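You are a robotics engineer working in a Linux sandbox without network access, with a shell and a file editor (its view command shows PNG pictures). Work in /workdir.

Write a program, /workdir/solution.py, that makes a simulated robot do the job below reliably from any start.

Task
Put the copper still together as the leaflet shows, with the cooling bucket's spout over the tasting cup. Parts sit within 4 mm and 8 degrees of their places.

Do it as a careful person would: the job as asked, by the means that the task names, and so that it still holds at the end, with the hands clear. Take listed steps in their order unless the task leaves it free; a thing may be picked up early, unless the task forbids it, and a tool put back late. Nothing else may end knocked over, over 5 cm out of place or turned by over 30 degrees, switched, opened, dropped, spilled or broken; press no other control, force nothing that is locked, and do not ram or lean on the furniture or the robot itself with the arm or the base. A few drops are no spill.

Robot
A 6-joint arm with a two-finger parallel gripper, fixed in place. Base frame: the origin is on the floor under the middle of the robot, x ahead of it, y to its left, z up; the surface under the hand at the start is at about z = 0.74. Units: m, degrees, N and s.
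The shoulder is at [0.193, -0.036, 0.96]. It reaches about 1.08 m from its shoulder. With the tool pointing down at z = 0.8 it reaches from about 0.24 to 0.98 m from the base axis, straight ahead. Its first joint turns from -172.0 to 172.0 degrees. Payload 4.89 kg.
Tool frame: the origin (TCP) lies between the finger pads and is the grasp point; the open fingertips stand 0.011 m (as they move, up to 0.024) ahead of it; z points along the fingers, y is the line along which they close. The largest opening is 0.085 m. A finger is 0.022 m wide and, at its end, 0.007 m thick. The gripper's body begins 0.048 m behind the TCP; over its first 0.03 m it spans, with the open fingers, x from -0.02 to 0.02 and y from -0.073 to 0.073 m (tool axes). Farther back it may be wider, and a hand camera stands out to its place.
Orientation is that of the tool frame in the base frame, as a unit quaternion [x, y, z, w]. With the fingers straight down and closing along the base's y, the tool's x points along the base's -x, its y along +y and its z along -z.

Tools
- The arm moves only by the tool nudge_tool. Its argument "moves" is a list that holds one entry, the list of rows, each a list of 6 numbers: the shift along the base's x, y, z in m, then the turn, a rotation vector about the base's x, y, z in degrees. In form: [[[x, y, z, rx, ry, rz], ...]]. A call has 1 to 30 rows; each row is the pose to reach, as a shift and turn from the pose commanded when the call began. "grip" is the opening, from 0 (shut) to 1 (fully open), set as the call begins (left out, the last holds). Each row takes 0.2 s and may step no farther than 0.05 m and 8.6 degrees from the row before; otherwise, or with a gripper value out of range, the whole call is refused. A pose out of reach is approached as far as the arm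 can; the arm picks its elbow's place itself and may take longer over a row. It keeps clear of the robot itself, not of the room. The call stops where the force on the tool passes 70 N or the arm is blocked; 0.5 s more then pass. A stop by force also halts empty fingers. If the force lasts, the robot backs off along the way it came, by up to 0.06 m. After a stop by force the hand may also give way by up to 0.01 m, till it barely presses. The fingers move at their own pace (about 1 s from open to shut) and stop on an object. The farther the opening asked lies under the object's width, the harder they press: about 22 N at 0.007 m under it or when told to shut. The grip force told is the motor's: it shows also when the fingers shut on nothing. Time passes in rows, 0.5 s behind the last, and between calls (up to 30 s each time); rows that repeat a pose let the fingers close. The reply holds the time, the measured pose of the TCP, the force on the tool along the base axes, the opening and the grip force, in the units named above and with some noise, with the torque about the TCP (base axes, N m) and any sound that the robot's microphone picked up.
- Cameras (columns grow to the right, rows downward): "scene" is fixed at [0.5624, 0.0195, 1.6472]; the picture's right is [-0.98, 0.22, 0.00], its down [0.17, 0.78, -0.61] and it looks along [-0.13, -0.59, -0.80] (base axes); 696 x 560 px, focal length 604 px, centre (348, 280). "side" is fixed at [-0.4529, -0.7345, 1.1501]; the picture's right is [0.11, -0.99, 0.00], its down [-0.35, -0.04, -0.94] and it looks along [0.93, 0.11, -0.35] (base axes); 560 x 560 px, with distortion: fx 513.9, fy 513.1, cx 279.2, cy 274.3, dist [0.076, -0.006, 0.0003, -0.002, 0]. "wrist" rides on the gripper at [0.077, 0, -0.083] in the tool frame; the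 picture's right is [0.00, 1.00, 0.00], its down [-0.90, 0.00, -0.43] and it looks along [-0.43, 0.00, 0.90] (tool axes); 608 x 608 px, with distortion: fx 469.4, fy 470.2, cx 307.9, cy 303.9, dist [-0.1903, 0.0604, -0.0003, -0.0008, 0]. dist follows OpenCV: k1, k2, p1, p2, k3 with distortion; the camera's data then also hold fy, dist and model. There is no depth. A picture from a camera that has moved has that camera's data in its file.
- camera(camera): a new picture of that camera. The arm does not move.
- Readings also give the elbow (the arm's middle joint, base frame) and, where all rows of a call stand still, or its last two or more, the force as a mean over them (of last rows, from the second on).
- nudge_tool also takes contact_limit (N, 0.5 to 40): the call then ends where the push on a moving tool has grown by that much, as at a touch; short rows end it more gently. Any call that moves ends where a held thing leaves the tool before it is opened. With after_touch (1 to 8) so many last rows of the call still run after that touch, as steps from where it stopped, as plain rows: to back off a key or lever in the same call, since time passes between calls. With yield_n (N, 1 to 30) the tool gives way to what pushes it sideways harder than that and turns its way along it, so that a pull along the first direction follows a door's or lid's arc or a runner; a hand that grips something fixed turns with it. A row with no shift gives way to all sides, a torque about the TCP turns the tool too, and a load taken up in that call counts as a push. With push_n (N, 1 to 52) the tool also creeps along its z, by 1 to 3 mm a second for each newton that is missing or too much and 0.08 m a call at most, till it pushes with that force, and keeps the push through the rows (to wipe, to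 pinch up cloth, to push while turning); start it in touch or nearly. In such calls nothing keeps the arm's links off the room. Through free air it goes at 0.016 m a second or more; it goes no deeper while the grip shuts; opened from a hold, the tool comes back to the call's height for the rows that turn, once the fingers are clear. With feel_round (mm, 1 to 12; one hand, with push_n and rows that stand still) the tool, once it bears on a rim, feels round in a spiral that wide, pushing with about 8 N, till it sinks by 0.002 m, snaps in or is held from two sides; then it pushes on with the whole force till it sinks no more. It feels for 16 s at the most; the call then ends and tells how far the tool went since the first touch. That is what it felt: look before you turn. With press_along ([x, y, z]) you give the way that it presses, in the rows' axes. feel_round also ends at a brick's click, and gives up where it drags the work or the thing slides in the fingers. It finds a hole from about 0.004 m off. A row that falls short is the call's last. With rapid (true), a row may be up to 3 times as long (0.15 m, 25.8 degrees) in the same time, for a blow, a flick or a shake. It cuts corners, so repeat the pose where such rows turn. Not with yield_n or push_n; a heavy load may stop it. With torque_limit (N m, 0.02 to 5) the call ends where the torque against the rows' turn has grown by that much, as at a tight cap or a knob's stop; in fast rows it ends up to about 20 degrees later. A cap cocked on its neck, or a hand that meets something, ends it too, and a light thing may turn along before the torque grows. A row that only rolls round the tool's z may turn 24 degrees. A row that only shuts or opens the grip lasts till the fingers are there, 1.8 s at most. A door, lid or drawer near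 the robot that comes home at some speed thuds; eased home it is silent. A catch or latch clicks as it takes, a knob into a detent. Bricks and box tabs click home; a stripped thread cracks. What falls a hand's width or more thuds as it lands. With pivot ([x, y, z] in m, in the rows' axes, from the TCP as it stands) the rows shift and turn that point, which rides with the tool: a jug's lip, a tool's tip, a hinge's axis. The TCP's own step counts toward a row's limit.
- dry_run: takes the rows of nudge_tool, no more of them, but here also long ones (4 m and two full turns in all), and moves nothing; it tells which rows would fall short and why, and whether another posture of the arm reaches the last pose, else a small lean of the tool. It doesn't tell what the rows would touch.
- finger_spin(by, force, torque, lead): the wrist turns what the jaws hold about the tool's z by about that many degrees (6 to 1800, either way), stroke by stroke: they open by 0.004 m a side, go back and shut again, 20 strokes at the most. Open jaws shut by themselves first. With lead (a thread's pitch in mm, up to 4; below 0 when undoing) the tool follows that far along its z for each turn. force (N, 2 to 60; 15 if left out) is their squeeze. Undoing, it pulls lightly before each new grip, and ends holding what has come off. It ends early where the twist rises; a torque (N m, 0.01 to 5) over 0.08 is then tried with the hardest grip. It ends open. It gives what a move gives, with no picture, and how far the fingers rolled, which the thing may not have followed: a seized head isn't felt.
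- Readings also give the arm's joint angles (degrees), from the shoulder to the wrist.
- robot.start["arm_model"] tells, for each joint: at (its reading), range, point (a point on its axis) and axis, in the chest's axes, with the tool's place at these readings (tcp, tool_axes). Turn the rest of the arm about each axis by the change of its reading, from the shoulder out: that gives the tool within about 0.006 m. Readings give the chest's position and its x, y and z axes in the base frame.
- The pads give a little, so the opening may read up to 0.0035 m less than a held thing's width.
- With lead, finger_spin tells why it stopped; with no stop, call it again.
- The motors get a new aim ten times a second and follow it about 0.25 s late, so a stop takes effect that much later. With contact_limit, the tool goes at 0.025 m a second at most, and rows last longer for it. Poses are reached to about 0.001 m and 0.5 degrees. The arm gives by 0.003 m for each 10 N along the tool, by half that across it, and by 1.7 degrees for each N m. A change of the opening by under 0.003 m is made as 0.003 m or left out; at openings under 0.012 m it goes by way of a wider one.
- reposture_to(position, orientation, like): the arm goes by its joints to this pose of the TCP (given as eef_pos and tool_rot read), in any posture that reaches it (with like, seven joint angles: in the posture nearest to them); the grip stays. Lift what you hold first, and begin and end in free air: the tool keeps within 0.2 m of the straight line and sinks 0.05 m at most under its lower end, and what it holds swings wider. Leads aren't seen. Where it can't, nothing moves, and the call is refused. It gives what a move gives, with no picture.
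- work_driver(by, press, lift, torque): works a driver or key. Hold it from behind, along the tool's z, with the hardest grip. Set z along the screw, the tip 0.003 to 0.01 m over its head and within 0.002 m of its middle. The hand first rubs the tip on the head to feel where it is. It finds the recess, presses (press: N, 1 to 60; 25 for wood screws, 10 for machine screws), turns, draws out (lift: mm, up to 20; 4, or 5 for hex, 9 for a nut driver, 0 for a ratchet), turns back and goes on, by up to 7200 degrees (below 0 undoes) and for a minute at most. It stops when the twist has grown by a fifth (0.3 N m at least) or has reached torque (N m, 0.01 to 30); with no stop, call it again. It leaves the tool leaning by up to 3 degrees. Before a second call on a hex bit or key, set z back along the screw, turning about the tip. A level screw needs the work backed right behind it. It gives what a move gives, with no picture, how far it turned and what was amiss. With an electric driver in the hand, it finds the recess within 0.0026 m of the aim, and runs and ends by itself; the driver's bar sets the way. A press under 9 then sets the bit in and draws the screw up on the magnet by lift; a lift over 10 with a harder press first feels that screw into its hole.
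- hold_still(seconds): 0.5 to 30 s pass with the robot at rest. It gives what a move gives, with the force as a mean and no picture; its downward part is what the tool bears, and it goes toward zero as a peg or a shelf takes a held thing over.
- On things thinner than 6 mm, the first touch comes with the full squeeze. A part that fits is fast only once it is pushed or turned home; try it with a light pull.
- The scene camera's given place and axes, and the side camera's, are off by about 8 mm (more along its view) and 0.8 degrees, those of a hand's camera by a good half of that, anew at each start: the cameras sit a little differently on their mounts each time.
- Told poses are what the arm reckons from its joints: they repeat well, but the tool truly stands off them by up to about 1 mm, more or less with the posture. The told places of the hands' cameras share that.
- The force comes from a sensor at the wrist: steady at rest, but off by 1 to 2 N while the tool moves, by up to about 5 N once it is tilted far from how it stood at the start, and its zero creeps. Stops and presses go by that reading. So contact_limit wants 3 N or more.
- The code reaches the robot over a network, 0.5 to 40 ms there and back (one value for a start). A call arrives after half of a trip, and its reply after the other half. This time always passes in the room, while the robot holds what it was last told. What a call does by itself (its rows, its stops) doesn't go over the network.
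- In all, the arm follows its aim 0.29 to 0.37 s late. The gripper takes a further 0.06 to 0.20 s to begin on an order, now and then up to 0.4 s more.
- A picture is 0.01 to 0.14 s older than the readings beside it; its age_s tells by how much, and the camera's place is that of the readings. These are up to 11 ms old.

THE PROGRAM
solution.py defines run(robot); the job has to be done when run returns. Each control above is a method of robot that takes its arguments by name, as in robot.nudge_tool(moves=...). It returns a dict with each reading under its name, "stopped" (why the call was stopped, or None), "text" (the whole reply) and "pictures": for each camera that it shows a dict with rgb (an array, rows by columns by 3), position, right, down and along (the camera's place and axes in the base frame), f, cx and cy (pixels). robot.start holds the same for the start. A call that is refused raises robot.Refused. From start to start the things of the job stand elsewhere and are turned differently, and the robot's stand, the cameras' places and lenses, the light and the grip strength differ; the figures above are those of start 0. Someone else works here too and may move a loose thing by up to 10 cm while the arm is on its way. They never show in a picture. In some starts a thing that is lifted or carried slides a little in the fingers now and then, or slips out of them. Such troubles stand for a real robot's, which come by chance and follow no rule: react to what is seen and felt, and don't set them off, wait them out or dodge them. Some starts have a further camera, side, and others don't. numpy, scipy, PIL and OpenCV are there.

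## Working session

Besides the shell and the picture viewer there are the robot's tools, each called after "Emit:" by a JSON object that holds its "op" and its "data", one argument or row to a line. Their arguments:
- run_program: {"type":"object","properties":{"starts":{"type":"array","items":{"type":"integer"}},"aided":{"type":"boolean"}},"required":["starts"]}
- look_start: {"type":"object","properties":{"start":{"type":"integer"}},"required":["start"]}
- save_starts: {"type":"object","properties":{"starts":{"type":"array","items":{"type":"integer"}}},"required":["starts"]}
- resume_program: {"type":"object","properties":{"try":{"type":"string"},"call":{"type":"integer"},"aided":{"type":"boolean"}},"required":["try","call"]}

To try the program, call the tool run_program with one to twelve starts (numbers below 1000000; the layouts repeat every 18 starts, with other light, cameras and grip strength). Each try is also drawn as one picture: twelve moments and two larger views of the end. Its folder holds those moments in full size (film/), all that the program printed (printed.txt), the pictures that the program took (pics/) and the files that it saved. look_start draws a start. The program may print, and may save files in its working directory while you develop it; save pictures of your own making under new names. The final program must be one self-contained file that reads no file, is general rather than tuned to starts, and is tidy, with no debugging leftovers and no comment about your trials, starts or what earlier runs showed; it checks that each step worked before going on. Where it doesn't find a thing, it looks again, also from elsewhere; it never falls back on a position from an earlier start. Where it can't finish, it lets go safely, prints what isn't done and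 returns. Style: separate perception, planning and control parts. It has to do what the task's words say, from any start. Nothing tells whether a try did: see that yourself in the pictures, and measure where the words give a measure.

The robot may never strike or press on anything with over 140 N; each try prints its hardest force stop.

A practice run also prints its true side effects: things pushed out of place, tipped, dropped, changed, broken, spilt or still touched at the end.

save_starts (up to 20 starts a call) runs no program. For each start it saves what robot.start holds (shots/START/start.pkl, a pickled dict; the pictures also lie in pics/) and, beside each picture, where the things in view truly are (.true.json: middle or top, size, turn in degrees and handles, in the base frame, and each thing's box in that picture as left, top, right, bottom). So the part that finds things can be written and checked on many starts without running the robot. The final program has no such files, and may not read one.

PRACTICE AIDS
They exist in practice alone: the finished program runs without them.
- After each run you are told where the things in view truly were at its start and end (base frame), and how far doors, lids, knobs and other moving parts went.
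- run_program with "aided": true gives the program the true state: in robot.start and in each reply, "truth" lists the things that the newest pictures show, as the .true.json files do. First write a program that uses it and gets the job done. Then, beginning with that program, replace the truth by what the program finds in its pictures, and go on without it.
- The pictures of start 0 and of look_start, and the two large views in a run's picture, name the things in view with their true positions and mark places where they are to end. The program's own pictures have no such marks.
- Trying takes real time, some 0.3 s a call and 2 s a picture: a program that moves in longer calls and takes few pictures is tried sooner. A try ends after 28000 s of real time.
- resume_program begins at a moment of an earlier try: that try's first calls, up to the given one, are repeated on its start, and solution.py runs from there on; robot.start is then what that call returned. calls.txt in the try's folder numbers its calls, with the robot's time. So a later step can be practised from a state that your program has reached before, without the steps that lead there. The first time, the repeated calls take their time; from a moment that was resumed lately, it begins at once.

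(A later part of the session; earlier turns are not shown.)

```bash
cd /workdir && cat src/g_plan* src/h_arm*
```

```text
OPEN = 0.085
PLAY = 0.012
APPROACH = (0.0, 0.02, 0.045, 0.08, 0.13)
TIGHT = 3.5 * MM
HOVER = 0.025


def box_distances(boxes, points, far):
    """For each box, how far the nearest point is from it; negative if one lies inside."""
    middles, halves = (boxes[:, :3] + boxes[:, 3:]) / 2, (boxes[:, 3:] - boxes[:, :3]) / 2
    for axis in (2, 0, 1):
        points = points[(points[:, axis] > boxes[:, axis].min() - far)
                        & (points[:, axis] < boxes[:, 3 + axis].max() + far)]
    x, y, z = (np.abs(points[:, k] - middles[:, k, None]) - halves[:, k, None] for k in range(3))
    outside = np.sqrt(np.maximum(x, 0) ** 2 + np.maximum(y, 0) ** 2 + np.maximum(z, 0) ** 2)
    return np.min(outside + np.minimum(np.maximum(np.maximum(x, y), z), 0), axis=1, initial=far)


def hand_at(gap):
    return hand_boxes(round(min(gap, OPEN) / MM)) * MM


def headroom(boxes, upward):
    """How high the hand's boxes are over the table, given the row of its pose that tells heights.

    The pads, for which a touch of the table is harmless, count as higher than they are.
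    """
    middles, halves = (boxes[:, :3] + boxes[:, 3:]) / 2, (boxes[:, 3:] - boxes[:, :3]) / 2
    heights = upward[..., 3:] + upward[..., :3] @ middles.T - np.abs(upward[..., :3]) @ halves.T
    heights[..., :2] += 2.8 * MM
    return heights.min(axis=-1) - TABLE


def slant(upward):
    """A cost for a tool that doesn't point straight down, given the same row."""
    return 10 * (1 + upward[..., 2])


def attitude_cost(upward, width):
    """The cost of a pinching tool's slant; infinite where the hand would meet the table."""
    height = np.minimum(*(headroom(hand_at(gap), upward) for gap in (width, width + PLAY)))
    return np.where(height > TIGHT, slant(upward), np.inf)


@lru_cache(maxsize=None)
def grasps(handle):
    """The tool poses in a part's frame that pinch a handle, with their costs."""
    line = np.linspace(handle.start, handle.end, 21) * MM
    length, tip = np.linalg.norm(line[-1] - line[0]), fingertip(handle.width * MM)
    middles = np.array([(side * MM, 0, tip - depth * MM) for side in (0, -4, 4, -7, 7)
                        for depth in (-2, 0, 1, 2, 3, 4, 7, 10, 14, 19)])
    holds, costs = [], []
    for closing in map(unit, handle.closings):
        first = unit(np.cross(closing, np.cross(line[0] - line[-1], closing)) * 1e-3
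                     + closing[2] * closing - UP)
        for angle in np.radians(range(0, 360, 10)):
            forward = np.cos(angle) * first + np.sin(angle) * np.cross(closing, first)
            hold = np.eye(4)
            hold[:3, :3] = np.c_[np.cross(closing, forward), closing, forward]
            x, _, z = np.moveaxis((line - line[10]) @ hold[:3, :3] + middles[:, None], -1, 0)
            on_pad = (np.abs(x) < 10 * MM) & (z < tip - MM) & (z > tip - 36 * MM)
            for middle, across, along, on in zip(middles, x, z, on_pad):
                touch = length * on.mean()
                if touch >= 4 * MM:
                    holds.append(shifted(hold, line[10] - hold[:3, :3] @ middle))
                    costs.append(5 * np.exp(-touch / (5 * MM)) + 0.03 * abs(middle[0]) / MM
                                 + 2.5 * np.exp((along[on].mean() - tip) / (4 * MM))
                                 + 2.5 * np.exp((np.abs(across[on]).min() - 11 * MM) / (3 * MM)))
    return np.array(holds), np.array(costs) + handle.cost


def bulk_holds(part, place):
    """Holds that pinch a part round its middle from any side, the plainest first, with widths."""
    points = apply(place, part.shape.cloud)
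    middle = apply(place, part.shape.skin[:, :3].mean(axis=0))
    for depth, side, pitch, yaw in product((7, 3), (0, 5, -5, 9, -9), (0, 15, -15, 30, -30),
                                           range(0, 360, 15)):
        tips = tool_pose(middle, yaw, pitch) @ pose((side * MM, 0, depth * MM))
        x, y, z = apply(inverse(tips), points).T
        between = y[(np.abs(x) < 11 * MM) & (z < 0)]
        if len(between) and (width := np.ptp(between)) + PLAY < OPEN:
            shift = pose((0, between.min() + width / 2, -fingertip(width)))
            yield inverse(place) @ tips @ shift, width


def fits_hand(part, hold, width):
    """Whether the hand keeps clear of the part as it comes, open, and as it pinches it."""
    points = apply(inverse(hold), part.shape.cloud)
    return all(box_distances(hand_at(gap), points + back * UP, 2 * MM).min() > margin
               for gap, back, margin in ((width + 2.5 * MM, 0, 0), (width + PLAY, 0, 1.5 * MM),
                                         (width + PLAY, 0.015, MM), (width + PLAY, 0.035, MM)))


def copies(period):
    return np.array([pose(yaw=angle) for angle in range(0, 360, period or 15)])


@dataclass
class Goals:
    """Poses for a part: each of some attitudes at each of some sites, which keep heights."""

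    attitudes: np.ndarray
    rise: float
    sites: np.ndarray = field(default_factory=lambda: np.eye(4)[None])

    @property
    def tilt(self):
        return tilt_of(self.attitudes[0])

    def floor(self, holds, width):
        """For each hold, a cost that no tool pose for these goals is under."""
        return np.min([attitude_cost(row @ holds, width) for row in self.attitudes[:, 2]], axis=0)

    def poses(self, hold, width):
        """The goals that come into question for a hold."""
        costs = attitude_cost(self.attitudes[:, 2] @ hold, width)
        return (self.sites[:, None] @ self.attitudes[costs < costs.min() + 1]).reshape(-1, 4, 4)


def put_down_goals(part, tilt, sites):
    """Ways to leave a part on the table, first those that bring it nearest to standing upright.

    The tilt is the one that it has lain at.
    """
    def rank(rest):
        shaky = steadiness(part.shape, -rest[2, :3], 15) < -0.25 * MM
        return shaky, max(tilt_of(rest) - tilt, 0) + tilt_of(rest)

    for rest in sorted(rests(part), key=rank):
        turns = np.eye(4)[None] if tilt_of(rest) < 5 else copies(part.period)
        yield Goals(shifted(rest, TABLE * UP) @ turns, HOVER, sites)


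def hover_over(part):
    """How high over its seat a part is brought before it is lowered into it."""
    return part.depth * MM + 0.03


def rise_from(part, place):
    """How far a part has to be lifted to come free."""
    lowest = apply(place, part.shape.cloud)[:, 2].min()
    return 0.04 if lowest < TABLE + 0.015 else max(0.04, part.depth * MM + 0.02)


class Space:
    """The room that the arm has among some bodies."""

    FAR = 0.03

    def __init__(self, kinematics, bodies):
        self.kinematics = kinematics
        self.clouds = [(apply(place, shape.middle), shape.reach, apply(place, shape.cloud))
                       for shape, place in bodies]
        self.tree = cKDTree(np.vstack([np.zeros((1, 3)), *(cloud for *_, cloud in self.clouds)]))

    def room(self, tool, gap, load=None):
        """The least clearance of the arm, the hand and its load, which is points in the tool frame.

        The pads, whose place is known best, count as farther off than they are.
        """
        boxes, centre = hand_at(gap), apply(tool, (0.02, 0, -0.06))
        near = [cloud for middle, reach, cloud in self.clouds
                if np.linalg.norm(middle - centre) < reach + 0.16]
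        hand = box_distances(boxes, apply(inverse(tool), np.vstack([np.zeros((1, 3)), *near])),
                             self.FAR)
        hand[:2] *= 2
        links = self.kinematics.links(self.kinematics.posture(tool))
        room = min(hand.min(), headroom(boxes, tool[2]), self.distance(links, 0.06 + self.FAR) - 0.06)
        return room if load is None else min(room, self.distance(apply(tool, load), self.FAR))

    def distance(self, points, far):
        return min(self.tree.query(points, distance_upper_bound=far)[0].min(), far,
                   points[:, 2].min() - TABLE)

    def best_tool(self, tools, width, rise, bound=np.inf, extra=0.0):
        """Of tool poses at which to take or leave a part, the best one's cost and index.

        The hand needs room to come or go along its fingers, open, and to rise with the part.
        """
        stations = np.repeat(tools[None], len(APPROACH) + 4, axis=0)
        stations[:len(APPROACH), :, :3, 3] -= np.multiply.outer(APPROACH, tools[:, :3, 2])
        stations[len(APPROACH):, :, 2, 3] += np.linspace(0, rise, 4)[:, None]
        gaps = [width + PLAY] * len(APPROACH) + [width] * 4
        cheap = extra + slant(tools[:, 2]) + self.kinematics.strain(stations).max(axis=0)
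        best = (bound, None)
        for index in np.argsort(cheap):
            if cheap[index] >= best[0] - 0.05:
                break
            cost = cheap[index]
            for tool, gap in zip(stations[:, index], gaps):
                room = self.room(tool, gap)
                cost = max(cost, cheap[index] + 4 * np.exp(-room / (5 * MM))
                           if room > TIGHT else np.inf)
                if cost >= best[0]:
                    break
            else:
                best = (cost, index)
        return best

    def plan_move(self, part, place, goals, rise=0.04, bound=26.0):
        """The best way to take a part for one of the goals: the hold and its width, or None."""
        start, options = Goals(place @ copies(part.period), rise), []
        for handle in part.handles:
            (holds, costs), width = grasps(handle), handle.width * MM
            leave = goals.floor(holds, width)
            floor = costs + start.floor(holds, width) + leave
            options += [(floor[i], costs[i], leave[i], holds[i], width)
                        for i in np.flatnonzero(floor < bound)]
        plan, patience = None, 25
        for floor, cost, least, hold, width in sorted(options, key=lambda option: option[0]):
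            if floor >= bound or not patience:
                break
            takes, leaves = start.poses(hold, width) @ hold, goals.poses(hold, width) @ hold
            strains = [self.kinematics.strain(tools).min() for tools in (takes, leaves)]
            if floor + sum(strains) >= bound or not fits_hand(part, hold, width):
                continue
            patience -= plan is not None
            take, index = self.best_tool(takes, width, start.rise, bound - cost - least)
            if index is None:
                continue
            leave, goal = self.best_tool(leaves, width, goals.rise, bound - cost - take)
            if goal is not None:
                bound, plan = cost + take + leave, (inverse(place) @ takes[index], width)
        return plan

    def plan_rescue(self, part, place):
        """A hold, with its width, that gets a part out of a tight spot. None if there is none."""
        for hold, width in bulk_holds(part, place):
            tools = (place @ hold)[None]
            if self.best_tool(tools, width, 0.01)[1] is not None and fits_hand(part, hold, width):
                return hold, width
        return None

    def free_sites(self, outline, near, count=3):
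        """Free places on the table, in easy reach and not far from a point, at all headings."""
        steps = np.arange(-1.0, 1.0, 0.03)
        spots = np.dstack(np.meshgrid(steps, steps)).reshape(-1, 2)
        edge = depth_inside(outline, spots)
        spots, edge = spots[edge > 0.08], edge[edge > 0.08]
        free, _ = cKDTree(self.tree.data[::5, :2]).query(spots)
        radius = np.linalg.norm(spots - self.kinematics.centre[:2], axis=1)
        costs = (np.linalg.norm(spots - near[:2], axis=1) + 8 * np.maximum(0.14 - free, 0)
                 + 4 * np.maximum(0.15 - edge, 0) + 3 * np.maximum(np.abs(radius - 0.62) - 0.08, 0))
        sites = []
        for _ in range(count if len(spots) else 0):
            spot = spots[costs.argmin()]
            sites += [pose((*spot, 0), yaw) for yaw in range(0, 360, 15)]
            costs[np.linalg.norm(spots - spot, axis=1) < 0.1] += 0.3
        return np.array(sites)

    def way_out(self, tool, gap, load, rise):
        """The shift that frees the hand: straight up, unless it or its load lies under something."""
        def room(shift):
            way = [*np.linspace(0.25 * shift, shift, 6), *np.linspace(shift, shift + 0.12 * UP, 7)]
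            return min(self.room(shifted(tool, step), gap, load) for step in way)

        if room(rise * UP) > min(self.room(tool, gap, load) - MM, 2 * MM):
            return rise * UP
        shifts = [length * direction(angle) + lift * UP for length in (0.03, 0.06)
                  for lift in (0.012, rise) for angle in range(0, 360, 30)]
        return max([rise * UP, *(shift for shift in shifts if np.isfinite(
            self.kinematics.strain(shifted(tool, shift))))], key=room)

    def arch(self, start, goal, gap, load):
        """Postures that lead up from one tool pose, over all that is in the way, down to another."""
        arm = self.kinematics
        first, last = arm.posture(start), arm.posture(goal)
        ends = [self.room(tool, gap, load) for tool in (start, goal)]
        far = np.linalg.norm(start[:2, 3] - goal[:2, 3]) > 0.08

        def clear(begin, end, margin, floor=TABLE - 1):
            for posture in np.linspace(begin, end, 2 + int(arm.effort(begin, end) / 0.015)):
                tool = arm.tool(posture)
                lowest = min(headroom(hand_at(gap), tool[2]) + TABLE,
                             np.inf if load is None else apply(tool, load)[:, 2].min())
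                if lowest < floor or self.room(tool, gap, load) < margin:
                    return False
            return True

        for level in np.arange(min(start[2, 3], goal[2, 3]), 1.3, 0.02):
            up, over = arm.raised(first, level), arm.raised(last, level)
            if (clear(up, over, 0.02, TABLE + 0.12 * far)
                    and clear(first, up, min(ends[0] - MM, 2 * MM))
                    and clear(over, last, min(ends[1] - MM, 2 * MM))):
                return [first, up, over, last]
        return None

    def route(self, start, goal, gap, load=None):
        """An arch from one tool pose to another, with steps aside at its ends if it needs them."""
        if direct := self.arch(start, goal, gap, load):
            return direct
        ends = [shifted(tool, self.way_out(tool, gap, load, 0.02)) for tool in (start, goal)]
        middle = self.arch(*ends, gap, load)
        return middle and [self.kinematics.posture(start), *middle, self.kinematics.posture(goal)]

    def viewpoints(self, targets, distance, count, hiders, eyes, gap, load):
        """Tool poses from which the camera sees some points, from sides as different as may be."""
        middle, options = targets.mean(axis=0), []
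        for yaw in range(0, 360, 30):
            for pitch in (-10, 5, 20, 35):
                tool = tool_pose((0, 0, 0), yaw, pitch)
                camera = tool @ TOLD_MOUNT
                eye = middle - distance * unit(camera[:3, 2] - 0.15 * camera[:3, 1])
                tool[:3, 3] = eye - camera[:3, 3]
                strain = self.kinematics.strain(tool)
                if np.isfinite(strain) and self.room(tool, gap, load) > 0.025:
                    depth, _ = cast(hiders, eye, unit(targets - eye))
                    hidden = np.mean(depth < np.linalg.norm(targets - eye, axis=1))
                    options.append((80 * hidden + 10 * (strain + slant(tool[2])), eye, tool))
        eyes, chosen = list(eyes), []
        while options and len(chosen) < count:
            _, eye, tool = options.pop(np.argmin([
                cost - min([50, *(angle_between(eye - middle, other - middle) for other in eyes)])
                for cost, eye, _ in options]))
            eyes.append(eye)
            chosen.append(tool)
        return sorted(chosen, key=lambda tool: self.kinematics.posture(tool)[5])


def survey_stations(kinematics, rings, pitch):
    """Tool poses high over the table, in rings around the robot."""
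    for radius in rings:
        for angle in np.arange(-150, 150, np.degrees(0.26 / (radius + 0.1))):
            tool = tool_pose((kinematics.centre + radius * direction(angle)) * (1, 1, 0)
                             + (TABLE + 0.37) * UP, angle, pitch)
            if np.isfinite(kinematics.strain(tool)):
                yield tool


@dataclass
class Load:
    """A part in the hand.

    It has the tool's pose in its frame, the pinched width, the tilt that it lay at and a count of
    the tries to seat it.
    """

    part: Part
    hold: np.ndarray
    width: float
    tilt: float
    tries: int = 0

    def place(self, tool):
        return tool @ inverse(self.hold)

    def points(self):
        return apply(inverse(self.hold), self.part.shape.cloud[::7])


class Planner:
    """Chooses what to take, how to hold it and where to leave it."""

    def __init__(self, kinematics, world):
        self.kinematics, self.world = kinematics, world

    def space(self, *without):
        return Space(self.kinematics, self.world.bodies(*without))

    def seat_goals(self, part):
        return Goals(self.world.seat(part) @ copies(part.period), hover_over(part))

    def table_goals(self, part, place, tilt):
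        sites = self.space(part).free_sites(self.world.table.outline, place[:3, 3])
        return put_down_goals(part, tilt, sites)

    def plan(self, part, place, onward=False):
        """How to take a part for its seat or else for the table: the hold and its width, or None.

        To go onward, it must at least end nearer to upright.
        """
        space, tilt = self.space(part), tilt_of(place)
        seat = [self.seat_goals(part)] if part is self.world.next_part() else []
        for goals in (*seat, *self.table_goals(part, place, tilt)):
            if onward and goals.tilt > max(tilt - 10, 5):
                break
            if plan := space.plan_move(part, place, goals, rise_from(part, place)):
                return plan
        return None

    def choose_hold(self, part):
        """What to take for a step, with the hold and its width: the part or one in its way."""
        world = self.world
        first = world.topmost(part)
        middles = {other: apply(place, other.shape.middle) for other, place in world.poses.items()
                   if other in STEPS and other is not PIPE and other not in world.seated}
        spot = apply(world.poses[first], first.shape.middle)
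        gaps = {other: np.linalg.norm(middle - spot) - other.shape.reach
                for other, middle in middles.items() if other is not first}
        for other in (first, *(other for other in sorted(gaps, key=gaps.get) if gaps[other] < 0.1)):
            place = world.poses[other]
            if plan := self.plan(other, place) or self.space(other).plan_rescue(other, place):
                return other, *plan
        return None

    def suited(self, load, tool, goals):
        """The goals that suit a load as it is held, the best first, each at another heading."""
        space, poses = self.space(), goals.poses(load.hold, load.width)
        tools = poses @ load.hold
        costs = 0.1 * np.array([np.linalg.norm(rotation_between(tool, other)) for other in tools])
        while (index := space.best_tool(tools, load.width, goals.rise, extra=costs)[1]) is not None:
            yield poses[index]
            costs[np.sum(poses[:, :3, :3] * poses[index, :3, :3], axis=(1, 2)) > 2.6] = np.inf

    def choose_seat(self, load, tool):
        """The pose in its seat that suits a load as it is held, or None."""
        return next(self.suited(load, tool, self.seat_goals(load.part)), None)

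    def choose_rest(self, load, tool):
        """A free place on the table for a load, at best one from which it can be taken onward."""
        for goals in self.table_goals(load.part, load.place(tool), load.tilt):
            if options := list(islice(self.suited(load, tool, goals), 8)):
                return next((goal for goal in options if self.plan(load.part, goal, onward=True)),
                            options[0])
        return None


# ======================================================================================
# Control
# ======================================================================================

class Mishap(Exception):
    """A step didn't go as planned and has to be begun again."""


class Stuck(Exception):
    """The job can't go on."""


class Arm:
    """The robot's motions and readings."""

    STRIDE = 0.034

    def __init__(self, robot):
        self.robot, self.camera, self.kinematics = robot, Camera(), Kinematics(robot.start)
        self.read(robot.start)

    def read(self, reply):
        self.tool = pose(reply["eef_pos"])
        self.tool[:3, :3] = Rotation.from_quat(reply["tool_rot"]).as_matrix()
        self.gap, self.squeeze = reply["finger_gap"], reply["finger_force"]

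    def look(self):
        view = View(self.robot.camera(camera="wrist")["pictures"]["wrist"], self.camera, self.gap)
        self.tool = view.tool
        return view

    def run(self, tools, **options):
        """Go through tool poses. Returns why the robot stopped, if it did."""
        for batch in np.array_split(np.array(tools), 1 + (len(tools) - 1) // 30):
            rows = [[*(tool[:3, 3] - self.tool[:3, 3]),
                     *np.degrees(rotation_between(self.tool, tool))] for tool in batch]
            try:
                reply = self.robot.nudge_tool(moves=[np.round(rows, 5).tolist()], **options)
            except self.robot.Refused as refusal:
                raise Mishap(f"a move was refused: {refusal}") from refusal
            self.read(reply)
            if reply["stopped"]:
                return reply["stopped"]
        return None

    def glide(self, way, effort, stride=STRIDE):
        """Follow a way, a function from 0..1 to tool poses, starting and stopping gently."""
        pieces = 1 + int(effort / stride / 17)
        steps = np.linspace(0, 1, 3 + int(1.5 * effort / stride / pieces))[1:]
        shares = [*(steps ** 2 * (3 - 2 * steps)), 1.0]
        for piece in range(pieces):
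            tools = [way((piece + share) / pieces) for share in shares]
            stopped = self.run(tools)
            if stopped:
                raise Mishap(stopped)
            if apart(self.tool, tools[-1]) > 0.015:
                self.kinematics.barred.append(self.kinematics.posture(way(1.0)))
                raise Mishap("the arm fell short")

    def travel(self, route):
        for begin, end in zip(route, route[1:]):
            effort = self.kinematics.effort(begin, end)
            if effort > 0.5 * MM:
                self.glide(lambda share: self.kinematics.tool(begin + share * (end - begin)), effort)

    def line(self, goal, stride=0.02):
        start = self.tool
        self.glide(lambda share: blend(start, goal, share), apart(start, goal), stride)

    def feel(self, goal, stride, limit):
        """Go slowly in a straight line, stopping at a touch. Returns whether it stopped."""
        shares = np.linspace(0, 1, 2 + int(apart(self.tool, goal) / stride))[1:]
        tools = [blend(self.tool, goal, share) for share in shares]
        return self.run([*tools, goal], contact_limit=limit) is not None

    def grip(self, gap):
        self.run([self.tool] * 3, grip=float(np.clip(gap / OPEN, 0, 1)))
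```

```bash
cd /workdir && cat src/a_head* src/e_find* dev/debug.py dev/inject.py dev/mk.sh dev/lg.sh dev/t9.py
```

```text
"""Assemble the copper still as its leaflet shows.

The file has five parts: geometry, the shapes of the kit, perception, planning and control.
Shapes are written in millimetres; everything else is in metres, degrees and newtons.
"""
from dataclasses import dataclass, field
from functools import cached_property, lru_cache
from itertools import islice, product

import cv2
import numpy as np
from scipy import ndimage
from scipy.spatial import ConvexHull, cKDTree
from scipy.spatial.transform import Rotation

MM = 0.001
UP = np.array([0.0, 0.0, 1.0])


# ======================================================================================
# Geometry
# ======================================================================================

def pose(position=(0, 0, 0), yaw=0.0, pitch=0.0, roll=0.0):
    """A 4x4 pose: turned about x, then y, then z, then shifted."""
    matrix = np.eye(4)
    matrix[:3, :3] = Rotation.from_euler("xyz", [roll, pitch, yaw], degrees=True).as_matrix()
    matrix[:3, 3] = position
    return matrix


def inverse(matrix):
    result = np.eye(4)
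    result[:3, :3] = matrix[:3, :3].T
    result[:3, 3] = -matrix[:3, :3].T @ matrix[:3, 3]
    return result


def apply(matrix, points):
    return np.asarray(points, float) @ matrix[:3, :3].T + matrix[:3, 3]


def shifted(matrix, shift):
    result = matrix.copy()
    result[:3, 3] += shift
    return result


def twisted(matrix, twist, pivot):
    """The pose after a shift twist[:3] and a turn twist[3:] (radians) about a pivot."""
    turn = Rotation.from_rotvec(twist[3:]).as_matrix()
    result = np.eye(4)
    result[:3, :3] = turn @ matrix[:3, :3]
    result[:3, 3] = turn @ (matrix[:3, 3] - pivot) + pivot + twist[:3]
    return result


def unit(vectors):
    vectors = np.asarray(vectors, float)
    return vectors / np.maximum(np.linalg.norm(vectors, axis=-1, keepdims=True), 1e-12)


def wrap(angle, period=360.0):
    return (angle + period / 2) % period - period / 2


def heading(vector):
    return float(np.degrees(np.arctan2(vector[1], vector[0])))


def direction(angle):
    return np.array([np.cos(np.radians(angle)), np.sin(np.radians(angle)), 0.0])


def yaw_of(matrix):
    return heading(matrix[:3, 0])


def angle_between(first, second):
    return float(np.degrees(np.arccos(np.clip(unit(first) @ unit(second), -1, 1))))


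def tilt_of(matrix):
    return angle_between(matrix[:3, 2], UP)


def turn_between(first, second):
    """The shortest rotation vector (radians) that takes one direction to another."""
    return unit(np.cross(first, second)) * np.radians(angle_between(first, second))


def rotation_between(first, second):
    """The rotation vector (radians) that takes one pose's axes to another's."""
    return Rotation.from_matrix(second[:3, :3] @ first[:3, :3].T).as_rotvec()


def apart(first, second):
    """How far two poses are from each other, with a turn counted as a length too."""
    return max(np.linalg.norm(second[:3, 3] - first[:3, 3]),
               0.3 * np.linalg.norm(rotation_between(first, second)))


def blend(first, second, share):
    """A pose on the straight way from one pose to another."""
    twist = np.r_[second[:3, 3] - first[:3, 3], rotation_between(first, second)]
    return twisted(first, share * twist, first[:3, 3])


def perpendiculars(axis):
    first = unit(np.cross([0.0, 1.0, 0.0] if abs(axis[1]) < 0.9 else [1.0, 0.0, 0.0], axis))
    return first, np.cross(axis, first)


class Evidence:
    """A coarse picture of what known bodies leave unexplained in a view.

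    Its channels are the materials, with wood standing for all that looks as expected, and a last
    one that tells where the hand is out of the way.
    """

    STEP = 3

    def __init__(self, view, known):
        self.view, self.known = view, list(known)

    @cached_property
    def picture(self):
        view = self.view
        pixels = np.dstack(np.meshgrid(*(np.arange(0, size, self.STEP) for size in view.size)))
        rays, size = view.rays(pixels), (*pixels.shape[:2], 1)
        colours = view.materials[::self.STEP, ::self.STEP].astype(np.float32)
        stuff = np.maximum(view.cast(self.known, rays)[1], WOOD).reshape(size)
        expected = np.take_along_axis(colours, stuff, axis=2)
        colours *= 1 - expected / 255
        colours[..., WOOD] = expected[..., 0]
        free = ndimage.binary_erosion(np.isinf(view.cast(view.hand, rays)[0]).reshape(size[:2]))
        return (np.dstack([colours, np.full(size, 255)]) * free[..., None]).astype(np.uint8)

    def at(self, pixels):
        return cv2.remap(self.picture, (pixels / self.STEP).astype(np.float32), None,
                         cv2.INTER_LINEAR)


def spread_sample(skin, count):
    """Some points of a skin, with the rarer materials given more than their share."""
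    kinds = skin[:, 6].astype(int)
    chance = np.bincount(kinds)[kinds] ** -0.5
    return skin[np.random.default_rng(0).choice(len(skin), count, p=chance / chance.sum())]


def align(shape, place, clues, ranges, pivot, axes=np.eye(3)):
    """Move a shape by up to the ranges, along and about the axes, till it covers its colours.

    The pivot of the turns is a point of the shape.
    """
    skin = spread_sample(shape.skin, 400)
    stuff, steps = skin[:, 6].astype(int), np.linspace(-1, 1, 61)
    clues = [clue for clue in clues
             if clue.view.inside(clue.view.project(apply(place, skin[:, :3]))).mean() > 0.2]
    ways = (np.kron(np.eye(2), axes) * ranges).T[np.flatnonzero(ranges)]
    for scale in (1.0, 0.7, 0.25):
        for way in ways:
            moves = np.array([twisted(place, step * scale * way, apply(place, pivot))
                              for step in steps])
            turns = moves[:, :3, :3].transpose(0, 2, 1)
            points, normals = skin[:, :3] @ turns + moves[:, None, :3, 3], skin[:, 3:6] @ turns
            score = -0.3 * steps ** 2
            for clue in clues:
                facing = np.clip(4 * np.sum(unit(clue.view.eye - points) * normals, axis=2), 0, 1)
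                found = clue.at(clue.view.project(points)) / 255
                own = found[:, np.arange(len(skin)), stuff]
                gain = 0.3 - np.maximum(found[..., WOOD], 0.6 * (1 - own))
                score += np.sum(facing * gain * (found[..., -1] > 0.99), axis=1)
            place = moves[ndimage.gaussian_filter1d(score, 0.7).argmax()]
    return place


class TableMap:
    """The outline of the table, a convex polygon, as far as the views have shown it."""

    def __init__(self):
        steps = np.arange(-1.4, 1.4, 0.01)
        self.points = np.dstack([*np.meshgrid(steps, steps), np.full((len(steps),) * 2, TABLE)])
        self.balance, self.outline = np.zeros(self.points.shape[:2]), np.zeros((0, 2))

    def add(self, view):
        pixels = view.project(self.points)
        seen = view.inside(pixels) & (np.linalg.norm(self.points - view.eye, axis=2) < 0.8)
        seen[seen] = view.sees(self.points[seen])
        self.balance += seen * (sample(view.materials[..., WOOD], pixels) / 255 - 0.6)
        labels, number = ndimage.label(ndimage.binary_opening(self.balance > 0, iterations=2))
        if number:
            largest = labels == 1 + np.bincount(labels.ravel())[1:].argmax()
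            self.outline = cv2.convexHull(self.points[largest][:, :2].astype(np.float32))[:, 0]


def depth_inside(polygon, points):
    """How far points lie inside a convex polygon that runs anticlockwise."""
    if len(polygon) < 3:
        return np.full(np.shape(points)[:-1], -np.inf)
    along = unit(np.roll(polygon, -1, axis=0) - polygon)
    inward = np.c_[-along[:, 1], along[:, 0]]
    return np.min(np.asarray(points)[..., :2] @ inward.T - np.sum(polygon * inward, axis=1), axis=-1)


class Votes:
    """For a grid of points over the table, the materials that the views show in line with them.

    Things are sought on the table and, up to a given height, on top of others.
    """

    CELL, LAYER, LAYERS, BLOCK = 4 * MM, 8 * MM, 15, 8

    def __init__(self, clues, area, margin, height):
        self.lifts = range(0, 1 + int(height / self.LAYER), 2)
        self.area, self.low = area, area.min(axis=0) - margin
        blocks = np.ceil((area.max(axis=0) + margin - self.low) / self.CELL / self.BLOCK).astype(int)
        knots = np.dstack(np.meshgrid(*((np.arange(n) + 0.5) * self.BLOCK - 0.5 for n in blocks)))
        self.size, self.layers = blocks * self.BLOCK, self.LAYERS + self.lifts[-1]
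        total = np.zeros((self.layers, *self.size[::-1], len(MATERIALS) + 1), np.uint16)
        for clue, layer in product(clues, range(self.layers)):
            level = np.full(knots.shape[:2], TABLE + (layer + 0.5) * self.LAYER)
            pixels = clue.view.project(np.dstack([self.low + knots * self.CELL, level]))
            rows, columns = np.nonzero(clue.view.inside(pixels, -60))
            if len(rows):
                top, left = rows.min(), columns.min()
                pixels = cv2.resize(pixels[top:rows.max() + 1, left:columns.max() + 1], None,
                                    fx=self.BLOCK, fy=self.BLOCK)
                patch = total[layer, top * self.BLOCK:, left * self.BLOCK:]
                patch[:len(pixels), :pixels.shape[1]] += clue.at(pixels)
        count = total[..., -1].astype(np.float32) + 60
        self.shares = np.stack([(255 * (total[..., m] / count)).astype(np.uint8) for m in MATERIALS])

    def peaks(self, shape, rest, yaws, number):
        """The likeliest poses of a shape that rests in a given way, each with a rough score."""
        points, stuff, weights = pattern(shape, rest.tobytes())
        stride, plane = int(np.clip(shape.reach / 0.04, 1, 3)), self.size.prod()
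        cells = np.dstack(np.meshgrid(*(np.arange(0, n, stride) for n in self.size)))
        inside = depth_inside(self.area, self.low + cells * self.CELL) > 0
        layers = stuff * self.layers + (points[:, 2] // self.LAYER).astype(int)
        starts = np.add.outer(plane * np.array(self.lifts), cells[inside] @ [1, self.size[0]])
        scores = np.zeros((len(yaws), len(self.lifts), *inside.shape), np.float32)
        for score, yaw in zip(scores, yaws):
            shifts = np.round(apply(pose(yaw=yaw), points)[:, :2] / self.CELL).astype(int)
            offsets = layers * plane + shifts @ [1, self.size[0]]
            sums = np.zeros((2, *starts.shape), np.float32)
            for offset, material, weight in zip(offsets, stuff, weights):
                sums[int(material == WOOD)] += weight * self.shares.take(starts + offset, mode="clip")
            score[:, inside] = sums[0] * sums[1] / 255 ** 2
        summits = scores == ndimage.maximum_filter(scores, (3, 3, 7, 7), mode=("wrap", *["nearest"] * 3))
        summits &= scores > 0.01
        return [(scores[turn, lift, row, column],
                 pose((*(self.low + cells[row, column] * self.CELL),
                       TABLE + self.lifts[lift] * self.LAYER), yaws[turn]) @ rest)
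                for turn, lift, row, column
                in np.argwhere(summits)[np.argsort(-scores[summits])[:number]]]


@lru_cache(maxsize=None)
def pattern(shape, rest_bytes, count=150):
    """Points on and around a resting shape with the materials that views from above show there."""
    rest = np.frombuffer(rest_bytes).reshape(4, 4)
    low = apply(rest, shape.skin[:, :3])[:, 2] < Votes.LAYERS * Votes.LAYER
    points = apply(rest, spread_sample(shape.skin[low], 12 * count)[:, :3])
    angles = 2.4 * np.arange(11 * count)[:, None]
    points[count:, :2] += np.hstack([np.cos(angles), np.sin(angles)]) * max(0.012, shape.reach / 14)
    points[:, 2] = (np.clip(points[:, 2] // Votes.LAYER, 0, Votes.LAYERS - 1) + 0.5) * Votes.LAYER
    shares = np.zeros((len(points), len(MATERIALS)))
    for eye in [0.6 * UP] + [0.55 * UP + 0.25 * direction(angle) for angle in range(0, 360, 60)]:
        _, stuff = shape.cast(apply(inverse(rest), eye), unit(points - eye) @ rest[:3, :3])
        shares[np.arange(len(points)), np.maximum(stuff, WOOD)] += 1
    index, stuff = np.nonzero(shares >= 3)
    weights = shares[index, stuff] ** 2
    for side in (stuff == WOOD, stuff != WOOD):
        weights[np.flatnonzero(side)[count:]] = 0
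        weights[side] /= weights[side].sum()
    used = weights > 0
    return points[index[used]], stuff[used], weights[used].astype(np.float32)


def likeness(shape, place, views, others=()):
    """How well the views bear out a shape at a pose: about 0.6 to 1 if it is there.

    The score joins edges, colours and the clearness of the surroundings. It is None where the
    views show too little of that place to tell.
    """
    edges, colours, borders, shown = [], [], [], 0.0
    for view in views:
        contour = Contour(view, shape, place, others)
        if len(contour) < 10:
            continue
        edges.append(contour.match(place, 1.0)[3])
        outline = contour.lines(place)[1]
        low, high = outline.min(axis=0), outline.max(axis=0)
        step = max(1, int(np.sqrt(np.prod(high - low + 1) / 900)))
        low, high = np.maximum(low - 4 * step, 0), np.minimum(high + 4 * step, view.size - 1)
        pixels = np.dstack(np.meshgrid(*(np.arange(int(a), int(b), step) for a, b in zip(low, high))))
        rays = view.rays(pixels)
        (depth, stuff), (behind, other), (hand, _) = (
            view.cast(bodies, rays) for bodies in ([(shape, place)], others, view.hand))
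        seen = view.materials[pixels[..., 1], pixels[..., 0]].reshape(len(rays), -1) / 255
        own = (depth < behind) & np.isinf(hand)
        with_it, without = (seen[np.arange(len(rays)), np.maximum(m, WOOD)] for m in (stuff, other))
        colours.append((with_it * (1 - without))[own & (stuff != other)])
        body = np.isfinite(depth).reshape(pixels.shape[:2])
        ring = ndimage.binary_dilation(body, iterations=4) & ~ndimage.binary_dilation(body)
        borders.append(1 - (seen[:, np.unique(stuff[own])].max(axis=1, initial=0)
                            * (1 - without))[ring.ravel() & np.isinf(hand)])
        shown += contour.share
    if shown < 0.15:
        return None
    return float(np.prod([np.mean(np.concatenate([[0.7], *values]))
                          for values in (edges, colours, borders)]) / 0.7)


def best_of(options):
    """Of (score, pose) pairs, that with the highest score."""
    return max(options, key=lambda option: option[0])


def find_in_hand(shape, place, view, others):
    """The pose of a pinched shape that may have slid between the pads, with its score.

    The score is 0 where other things hide too much of it.
    """
    if len(Contour(view, shape, place, others)) < 0.5 * len(Contour(view, shape, place)):
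        return 0.0, place
    axes, freedom = view.tool[:3, :3], np.array([0.01, 0.003, 0.01, 0.05, 0.2, 0.05])

    def tried(start, spreads, handicap=0.0):
        found = fit(shape, start, [view], freedom, others, spreads, axes)
        return (likeness(shape, found, [view], others) or 0.0) - handicap, found

    options = [tried(place, (2, 1.2, 0.8)), tried(place, (8, 5, 3, 2, 1.2, 0.8), 0.03)]
    if best_of(options)[0] < 0.55:
        slid = align(shape, place, [Evidence(view, others)], np.array([0.015, 0, 0.015, 0, 0.8, 0]),
                     apply(inverse(place), view.tool[:3, 3]), axes)
        options.append(tried(slid, (8, 5, 3, 2, 1.2, 0.8), 0.06))
    return best_of(options)




# ---- DEV ONLY ----
import pickle, time, traceback, json
_LOG = open('log.txt', 'w'); _N = [0]; _TRUTH = {}; _T = [0.0]; _PICS = []; _T0 = time.process_time()
_NAMES = {'still base': BASE, 'spirit burner': BURNER, 'wick holder': WICK, 'tasting cup': CUP, 'iron trivet': TRIVET,
          'copper boiler': BOILER, 'copper dome': DOME, 'cooling bucket': BUCKET, 'copper coil': COIL,
          'swan neck pipe': PIPE, 'thermometer': THERMOMETER, 'pipe stand': STAND, 'leaflet': LEAFLET}
def _log(*a):
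    print(f'[{_N[0]} t{_T[0]:.0f} c{time.process_time()-_T0:.0f}]', *a, file=_LOG, flush=True)
def _p(m):
    return f'({m[0,3]*1000:.1f},{m[1,3]*1000:.1f},{m[2,3]*1000:.1f} y{yaw_of(m):.1f} t{tilt_of(m):.1f})'
def _bbox(part, place):
    c = apply(place, part.shape.cloud)
    return c
def _cmp(part, place):
    t = _TRUTH.get(part)
    if t is None: return ''
    c = apply(place, part.shape.cloud); loc = apply(pose(yaw=-t['yaw']), c)
    mid = apply(pose(yaw=t['yaw']), (loc.min(0) + loc.max(0)) / 2)
    if not part.period: mid = (c.min(0) + c.max(0)) / 2
    return f" err{np.round((mid - t['centre']) * 1000, 1).tolist()} truth(y{t['yaw']} t{t.get('tilt')} z{t.get('foot_top_z')})"
class _Robot:
    def __init__(self, robot):
        self._r = robot; self.start = robot.start; self.Refused = robot.Refused
        self._truth(robot.start)
    def _truth(self, r):
        for t in r.get('truth') or []:
            if t['name'] in _NAMES: _TRUTH[_NAMES[t['name']]] = t
    def __getattr__(self, name):
        f = getattr(self._r, name)
        def call(**k):
            _N[0] += 1
            r = f(**k); self._truth(r)
            if name == 'camera':
                p = dict(r['pictures'][k['camera']]); rgb = p.pop('rgb')
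                _PICS.append((_N[0], p, _JOB[0].arm.gap if _JOB else 0, r.get('truth')))
                _log('   cam', len(_PICS) - 1)
            else:
                _T[0] = r['time']
                o = {a: b for a, b in k.items() if a != 'moves'}
                m = k.get('moves', [[[0] * 6]])[0]
                _log('   ', name[:5], len(m), np.round(np.array(m[-1]) * [1e3, 1e3, 1e3, 1, 1, 1], 1).tolist(), o, '->', r['eef_pos'], 'F', r['contact_force'], 'M', r['moment'], 'g', r['finger_gap'], r['finger_force'], r['stopped'] or '',
                     *[l for l in r['text'].split('\n') if any(w in l.lower() for w in ('sound', 'short', 'thud', 'click', 'microph'))])
            return r
        return call
_JOB = []; _STATES = []
def _wrap(cls, name, show=None):
    f = getattr(cls, name)
    def g(self, *a, **k):
        d = ' '.join(x.name if isinstance(x, Part) else str([y.name for y in x]) if isinstance(x, (list, tuple)) and x and isinstance(x[0], Part) else '' for x in a)
        if cls is Job and name != 'look': _log(name, d)
        try:
            r = f(self, *a, **k)
        except Exception as e:
            _log(name, 'raised', repr(e), '' if isinstance(e, (Mishap, Stuck)) else traceback.format_exc()); raise
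        if show and (t := show(self, r, *a, **k)): _log(name, d, '=>', t)
        if _JOB:
            j = _JOB[0]
            _STATES.append((_N[0], len(_PICS), name, {p.name: m.copy() for p, m in j.world.poses.items()}, j.load and (j.load.part.name, j.load.hold.copy()), j.arm.camera.mount.copy()))
        return r
    setattr(cls, name, g)
def _show_parts(w, parts):
    return '; '.join(f'{p.name[:8]} {_p(w.poses[p])}{_cmp(p, w.poses[p])}' if p in w.poses else f'{p.name} MISSING' for p in parts)
def _show_look(s, v):
    l = s.load
    return '' if l is None else f'hold {_p(l.hold)} part {_p(l.place(v.tool))}{_cmp(l.part, l.place(v.tool))}'
_SHOW = {
 'take_stock': lambda s, r: _p(s.arm.camera.mount) + '\n  ' + _show_parts(s.world, list(s.world.poses)).replace('; ', '\n  '),
 'confirm': lambda s, r, p, *a: f'{p in s.world.seated} {_show_parts(s.world, [p])} seat {_p(s.world.seat(p))}',
 'find': lambda s, r, p, *a: _show_parts(s.world, [p]),
 'seat': lambda s, r: f'{r}',
 'look': _show_look,
}
for _n, _f in list(vars(Job).items()):
    if callable(_f) and _n not in ('__init__', 'route', 'travel', 'check_grip', 'aim', 'assemble', 'holding', 'sweeps', 'look_round', 'back_off', 'visit', 'advance', 'review', 'watch', 'look_closely', 'lower'):
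        _wrap(Job, _n, _SHOW.get(_n))
_wrap(Planner, 'choose_hold', lambda s, r, p: 'None' if r is None else f'{r[0].name} w{r[2]*1000:.0f} tool {_p(s.world.poses[r[0]] @ r[1])} part {_p(s.world.poses[r[0]])}')
_wrap(Planner, 'choose_rest', lambda s, r, l, t: 'None' if r is None else f'part {_p(r)} tool {_p(r @ l.hold)}')
_wrap(World, 'follow', lambda s, r, p, v, *a, **k: f'{r} {s.rate(p, s.poses[p], v)} {_show_parts(s, [p])}')
_wrap(World, 'pick_out', lambda s, r, p, *a, **k: f'{r[0]:.2f} ' + (_p(r[1]) if r[1] is not None else ''))
_wrap(World, 'examine', lambda s, r, p, v: f'{r} {s.rate(p, s.poses[p], v)} {_show_parts(s, [p])}')
_fih = find_in_hand
def find_in_hand(*a):
    r = _fih(*a); _log(f'in hand {r[0]:.2f}'); return r
_init = Job.__init__
def _init2(self, robot):
    _init(self, robot); _JOB.append(self)
Job.__init__ = _init2
_run = run
def run(robot):
    try:
        _run(_Robot(robot))
    except Exception:
        traceback.print_exc(); _log(traceback.format_exc())
    finally:
        _log('END')
        pickle.dump((_PICS, _STATES, {k: v for k, v in robot.start.items() if k != 'pictures'}), open('dbg.pkl', 'wb'))

# ---- DEV ONLY: let parts fall on purpose, to practise the recovery ----
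_RNG = np.random.default_rng()
_DROP = {p for p in _CANDIDATES if _RNG.uniform() < _SHARE}
_take = Job.take
def _take2(self, part, hold, width):
    _take(self, part, hold, width)
    if part not in _DROP: return
    _DROP.discard(part)
    arm = self.arm; goal = self.planner.choose_seat(self.load, arm.tool)
    if goal is not None and _RNG.uniform() < 0.7:
        r = self.route(shifted(goal, hover_over(part) * UP) @ self.load.hold)
        arm.travel([r[0], r[1], r[1] + _RNG.uniform() ** 2 * (r[2] - r[1])])
    _log('INJECT', part.name, _p(self.load.place(arm.tool)))
    print('inject', part.name, np.round(self.load.place(arm.tool)[:3, 3], 3))
    side = direction(_RNG.uniform(0, 360)) * 0.012
    arm.run([shifted(arm.tool, side * k) for k in (0.3, 1, 2, 3, 3)], grip=min(1, (width + 0.008) / OPEN))
    arm.grip(width - 15 * MM)
    raise Mishap('injected')
Job.take = _take2
#!/bin/sh
# mk.sh [clean | inject "PARTS" SHARE]
cd /workdir
if [ "$1" = clean ]; then cat src/*.py > solution.py; else cat src/*.py dev/debug.py > solution.py; fi
if [ "$1" = inject ]; then printf "\n_CANDIDATES, _SHARE = ($2), $3\n" >> solution.py; cat dev/inject.py >> solution.py; fi
python3 -c "import ast;ast.parse(open('solution.py').read())" && wc -l solution.py
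#!/bin/sh
# lg.sh RUN [pattern]: the log without plain moves
d=$(ls -d /workdir/runs/$1* | tail -1)
grep -v "nudge.*{} ->.*[0-9] $" $d/log.txt | grep -v "{'grip'" | sed -e 's/stopped in row \([0-9]*\): the force on the tool changed.*/TOUCH row \1/' -e 's/\(0\.[0-9][0-9]\)[0-9]\{6,\}/\1/g' | cut -c1-${W:-220}
# t9.py RUN PART i0 n height: repeat a search on logged pictures
exec(open('/workdir/dev/lib.py').read())
r=Run(sys.argv[1]);p=PARTS[sys.argv[2]];i0,n=int(sys.argv[3]),int(sys.argv[4])
w=World();st=[x for x in r.states if x[1]<=i0][-1];w.poses={BYNAME[k]:m for k,m in st[3].items()};w.poses.pop(p,None)
for i in range(16): w.table.add(r.view(i))
V=[r.view(i) for i in range(i0,i0+n)];t=[r.truth(i).get(sys.argv[2]) for i in range(i0,i0+n)];t=[x for x in t if x][-1]
print('truth',t['centre'],t.get('tilt'))
_a=World.attempt
def att(s,*a,**k):
    x=_a(s,*a,**k);print(f'   {x[0]:.2f} start',np.round(apply(a[1],pivot_of(p)),3),f'{tilt_of(a[1]):.0f} ->',np.round(apply(x[1],pivot_of(p)),3),f'{tilt_of(x[1]):.0f}');return x
World.attempt=att
t0=time.time();print(w.search([p],V,np.array(t['centre'])+0.03,True,0.2,float(sys.argv[5])),time.time()-t0)
if p in w.poses: grid([overlay(v,[(p.shape,w.poses[p])],out=400,others=w.bodies(p)) for v in V],3,'/workdir/dev/o.png')
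```

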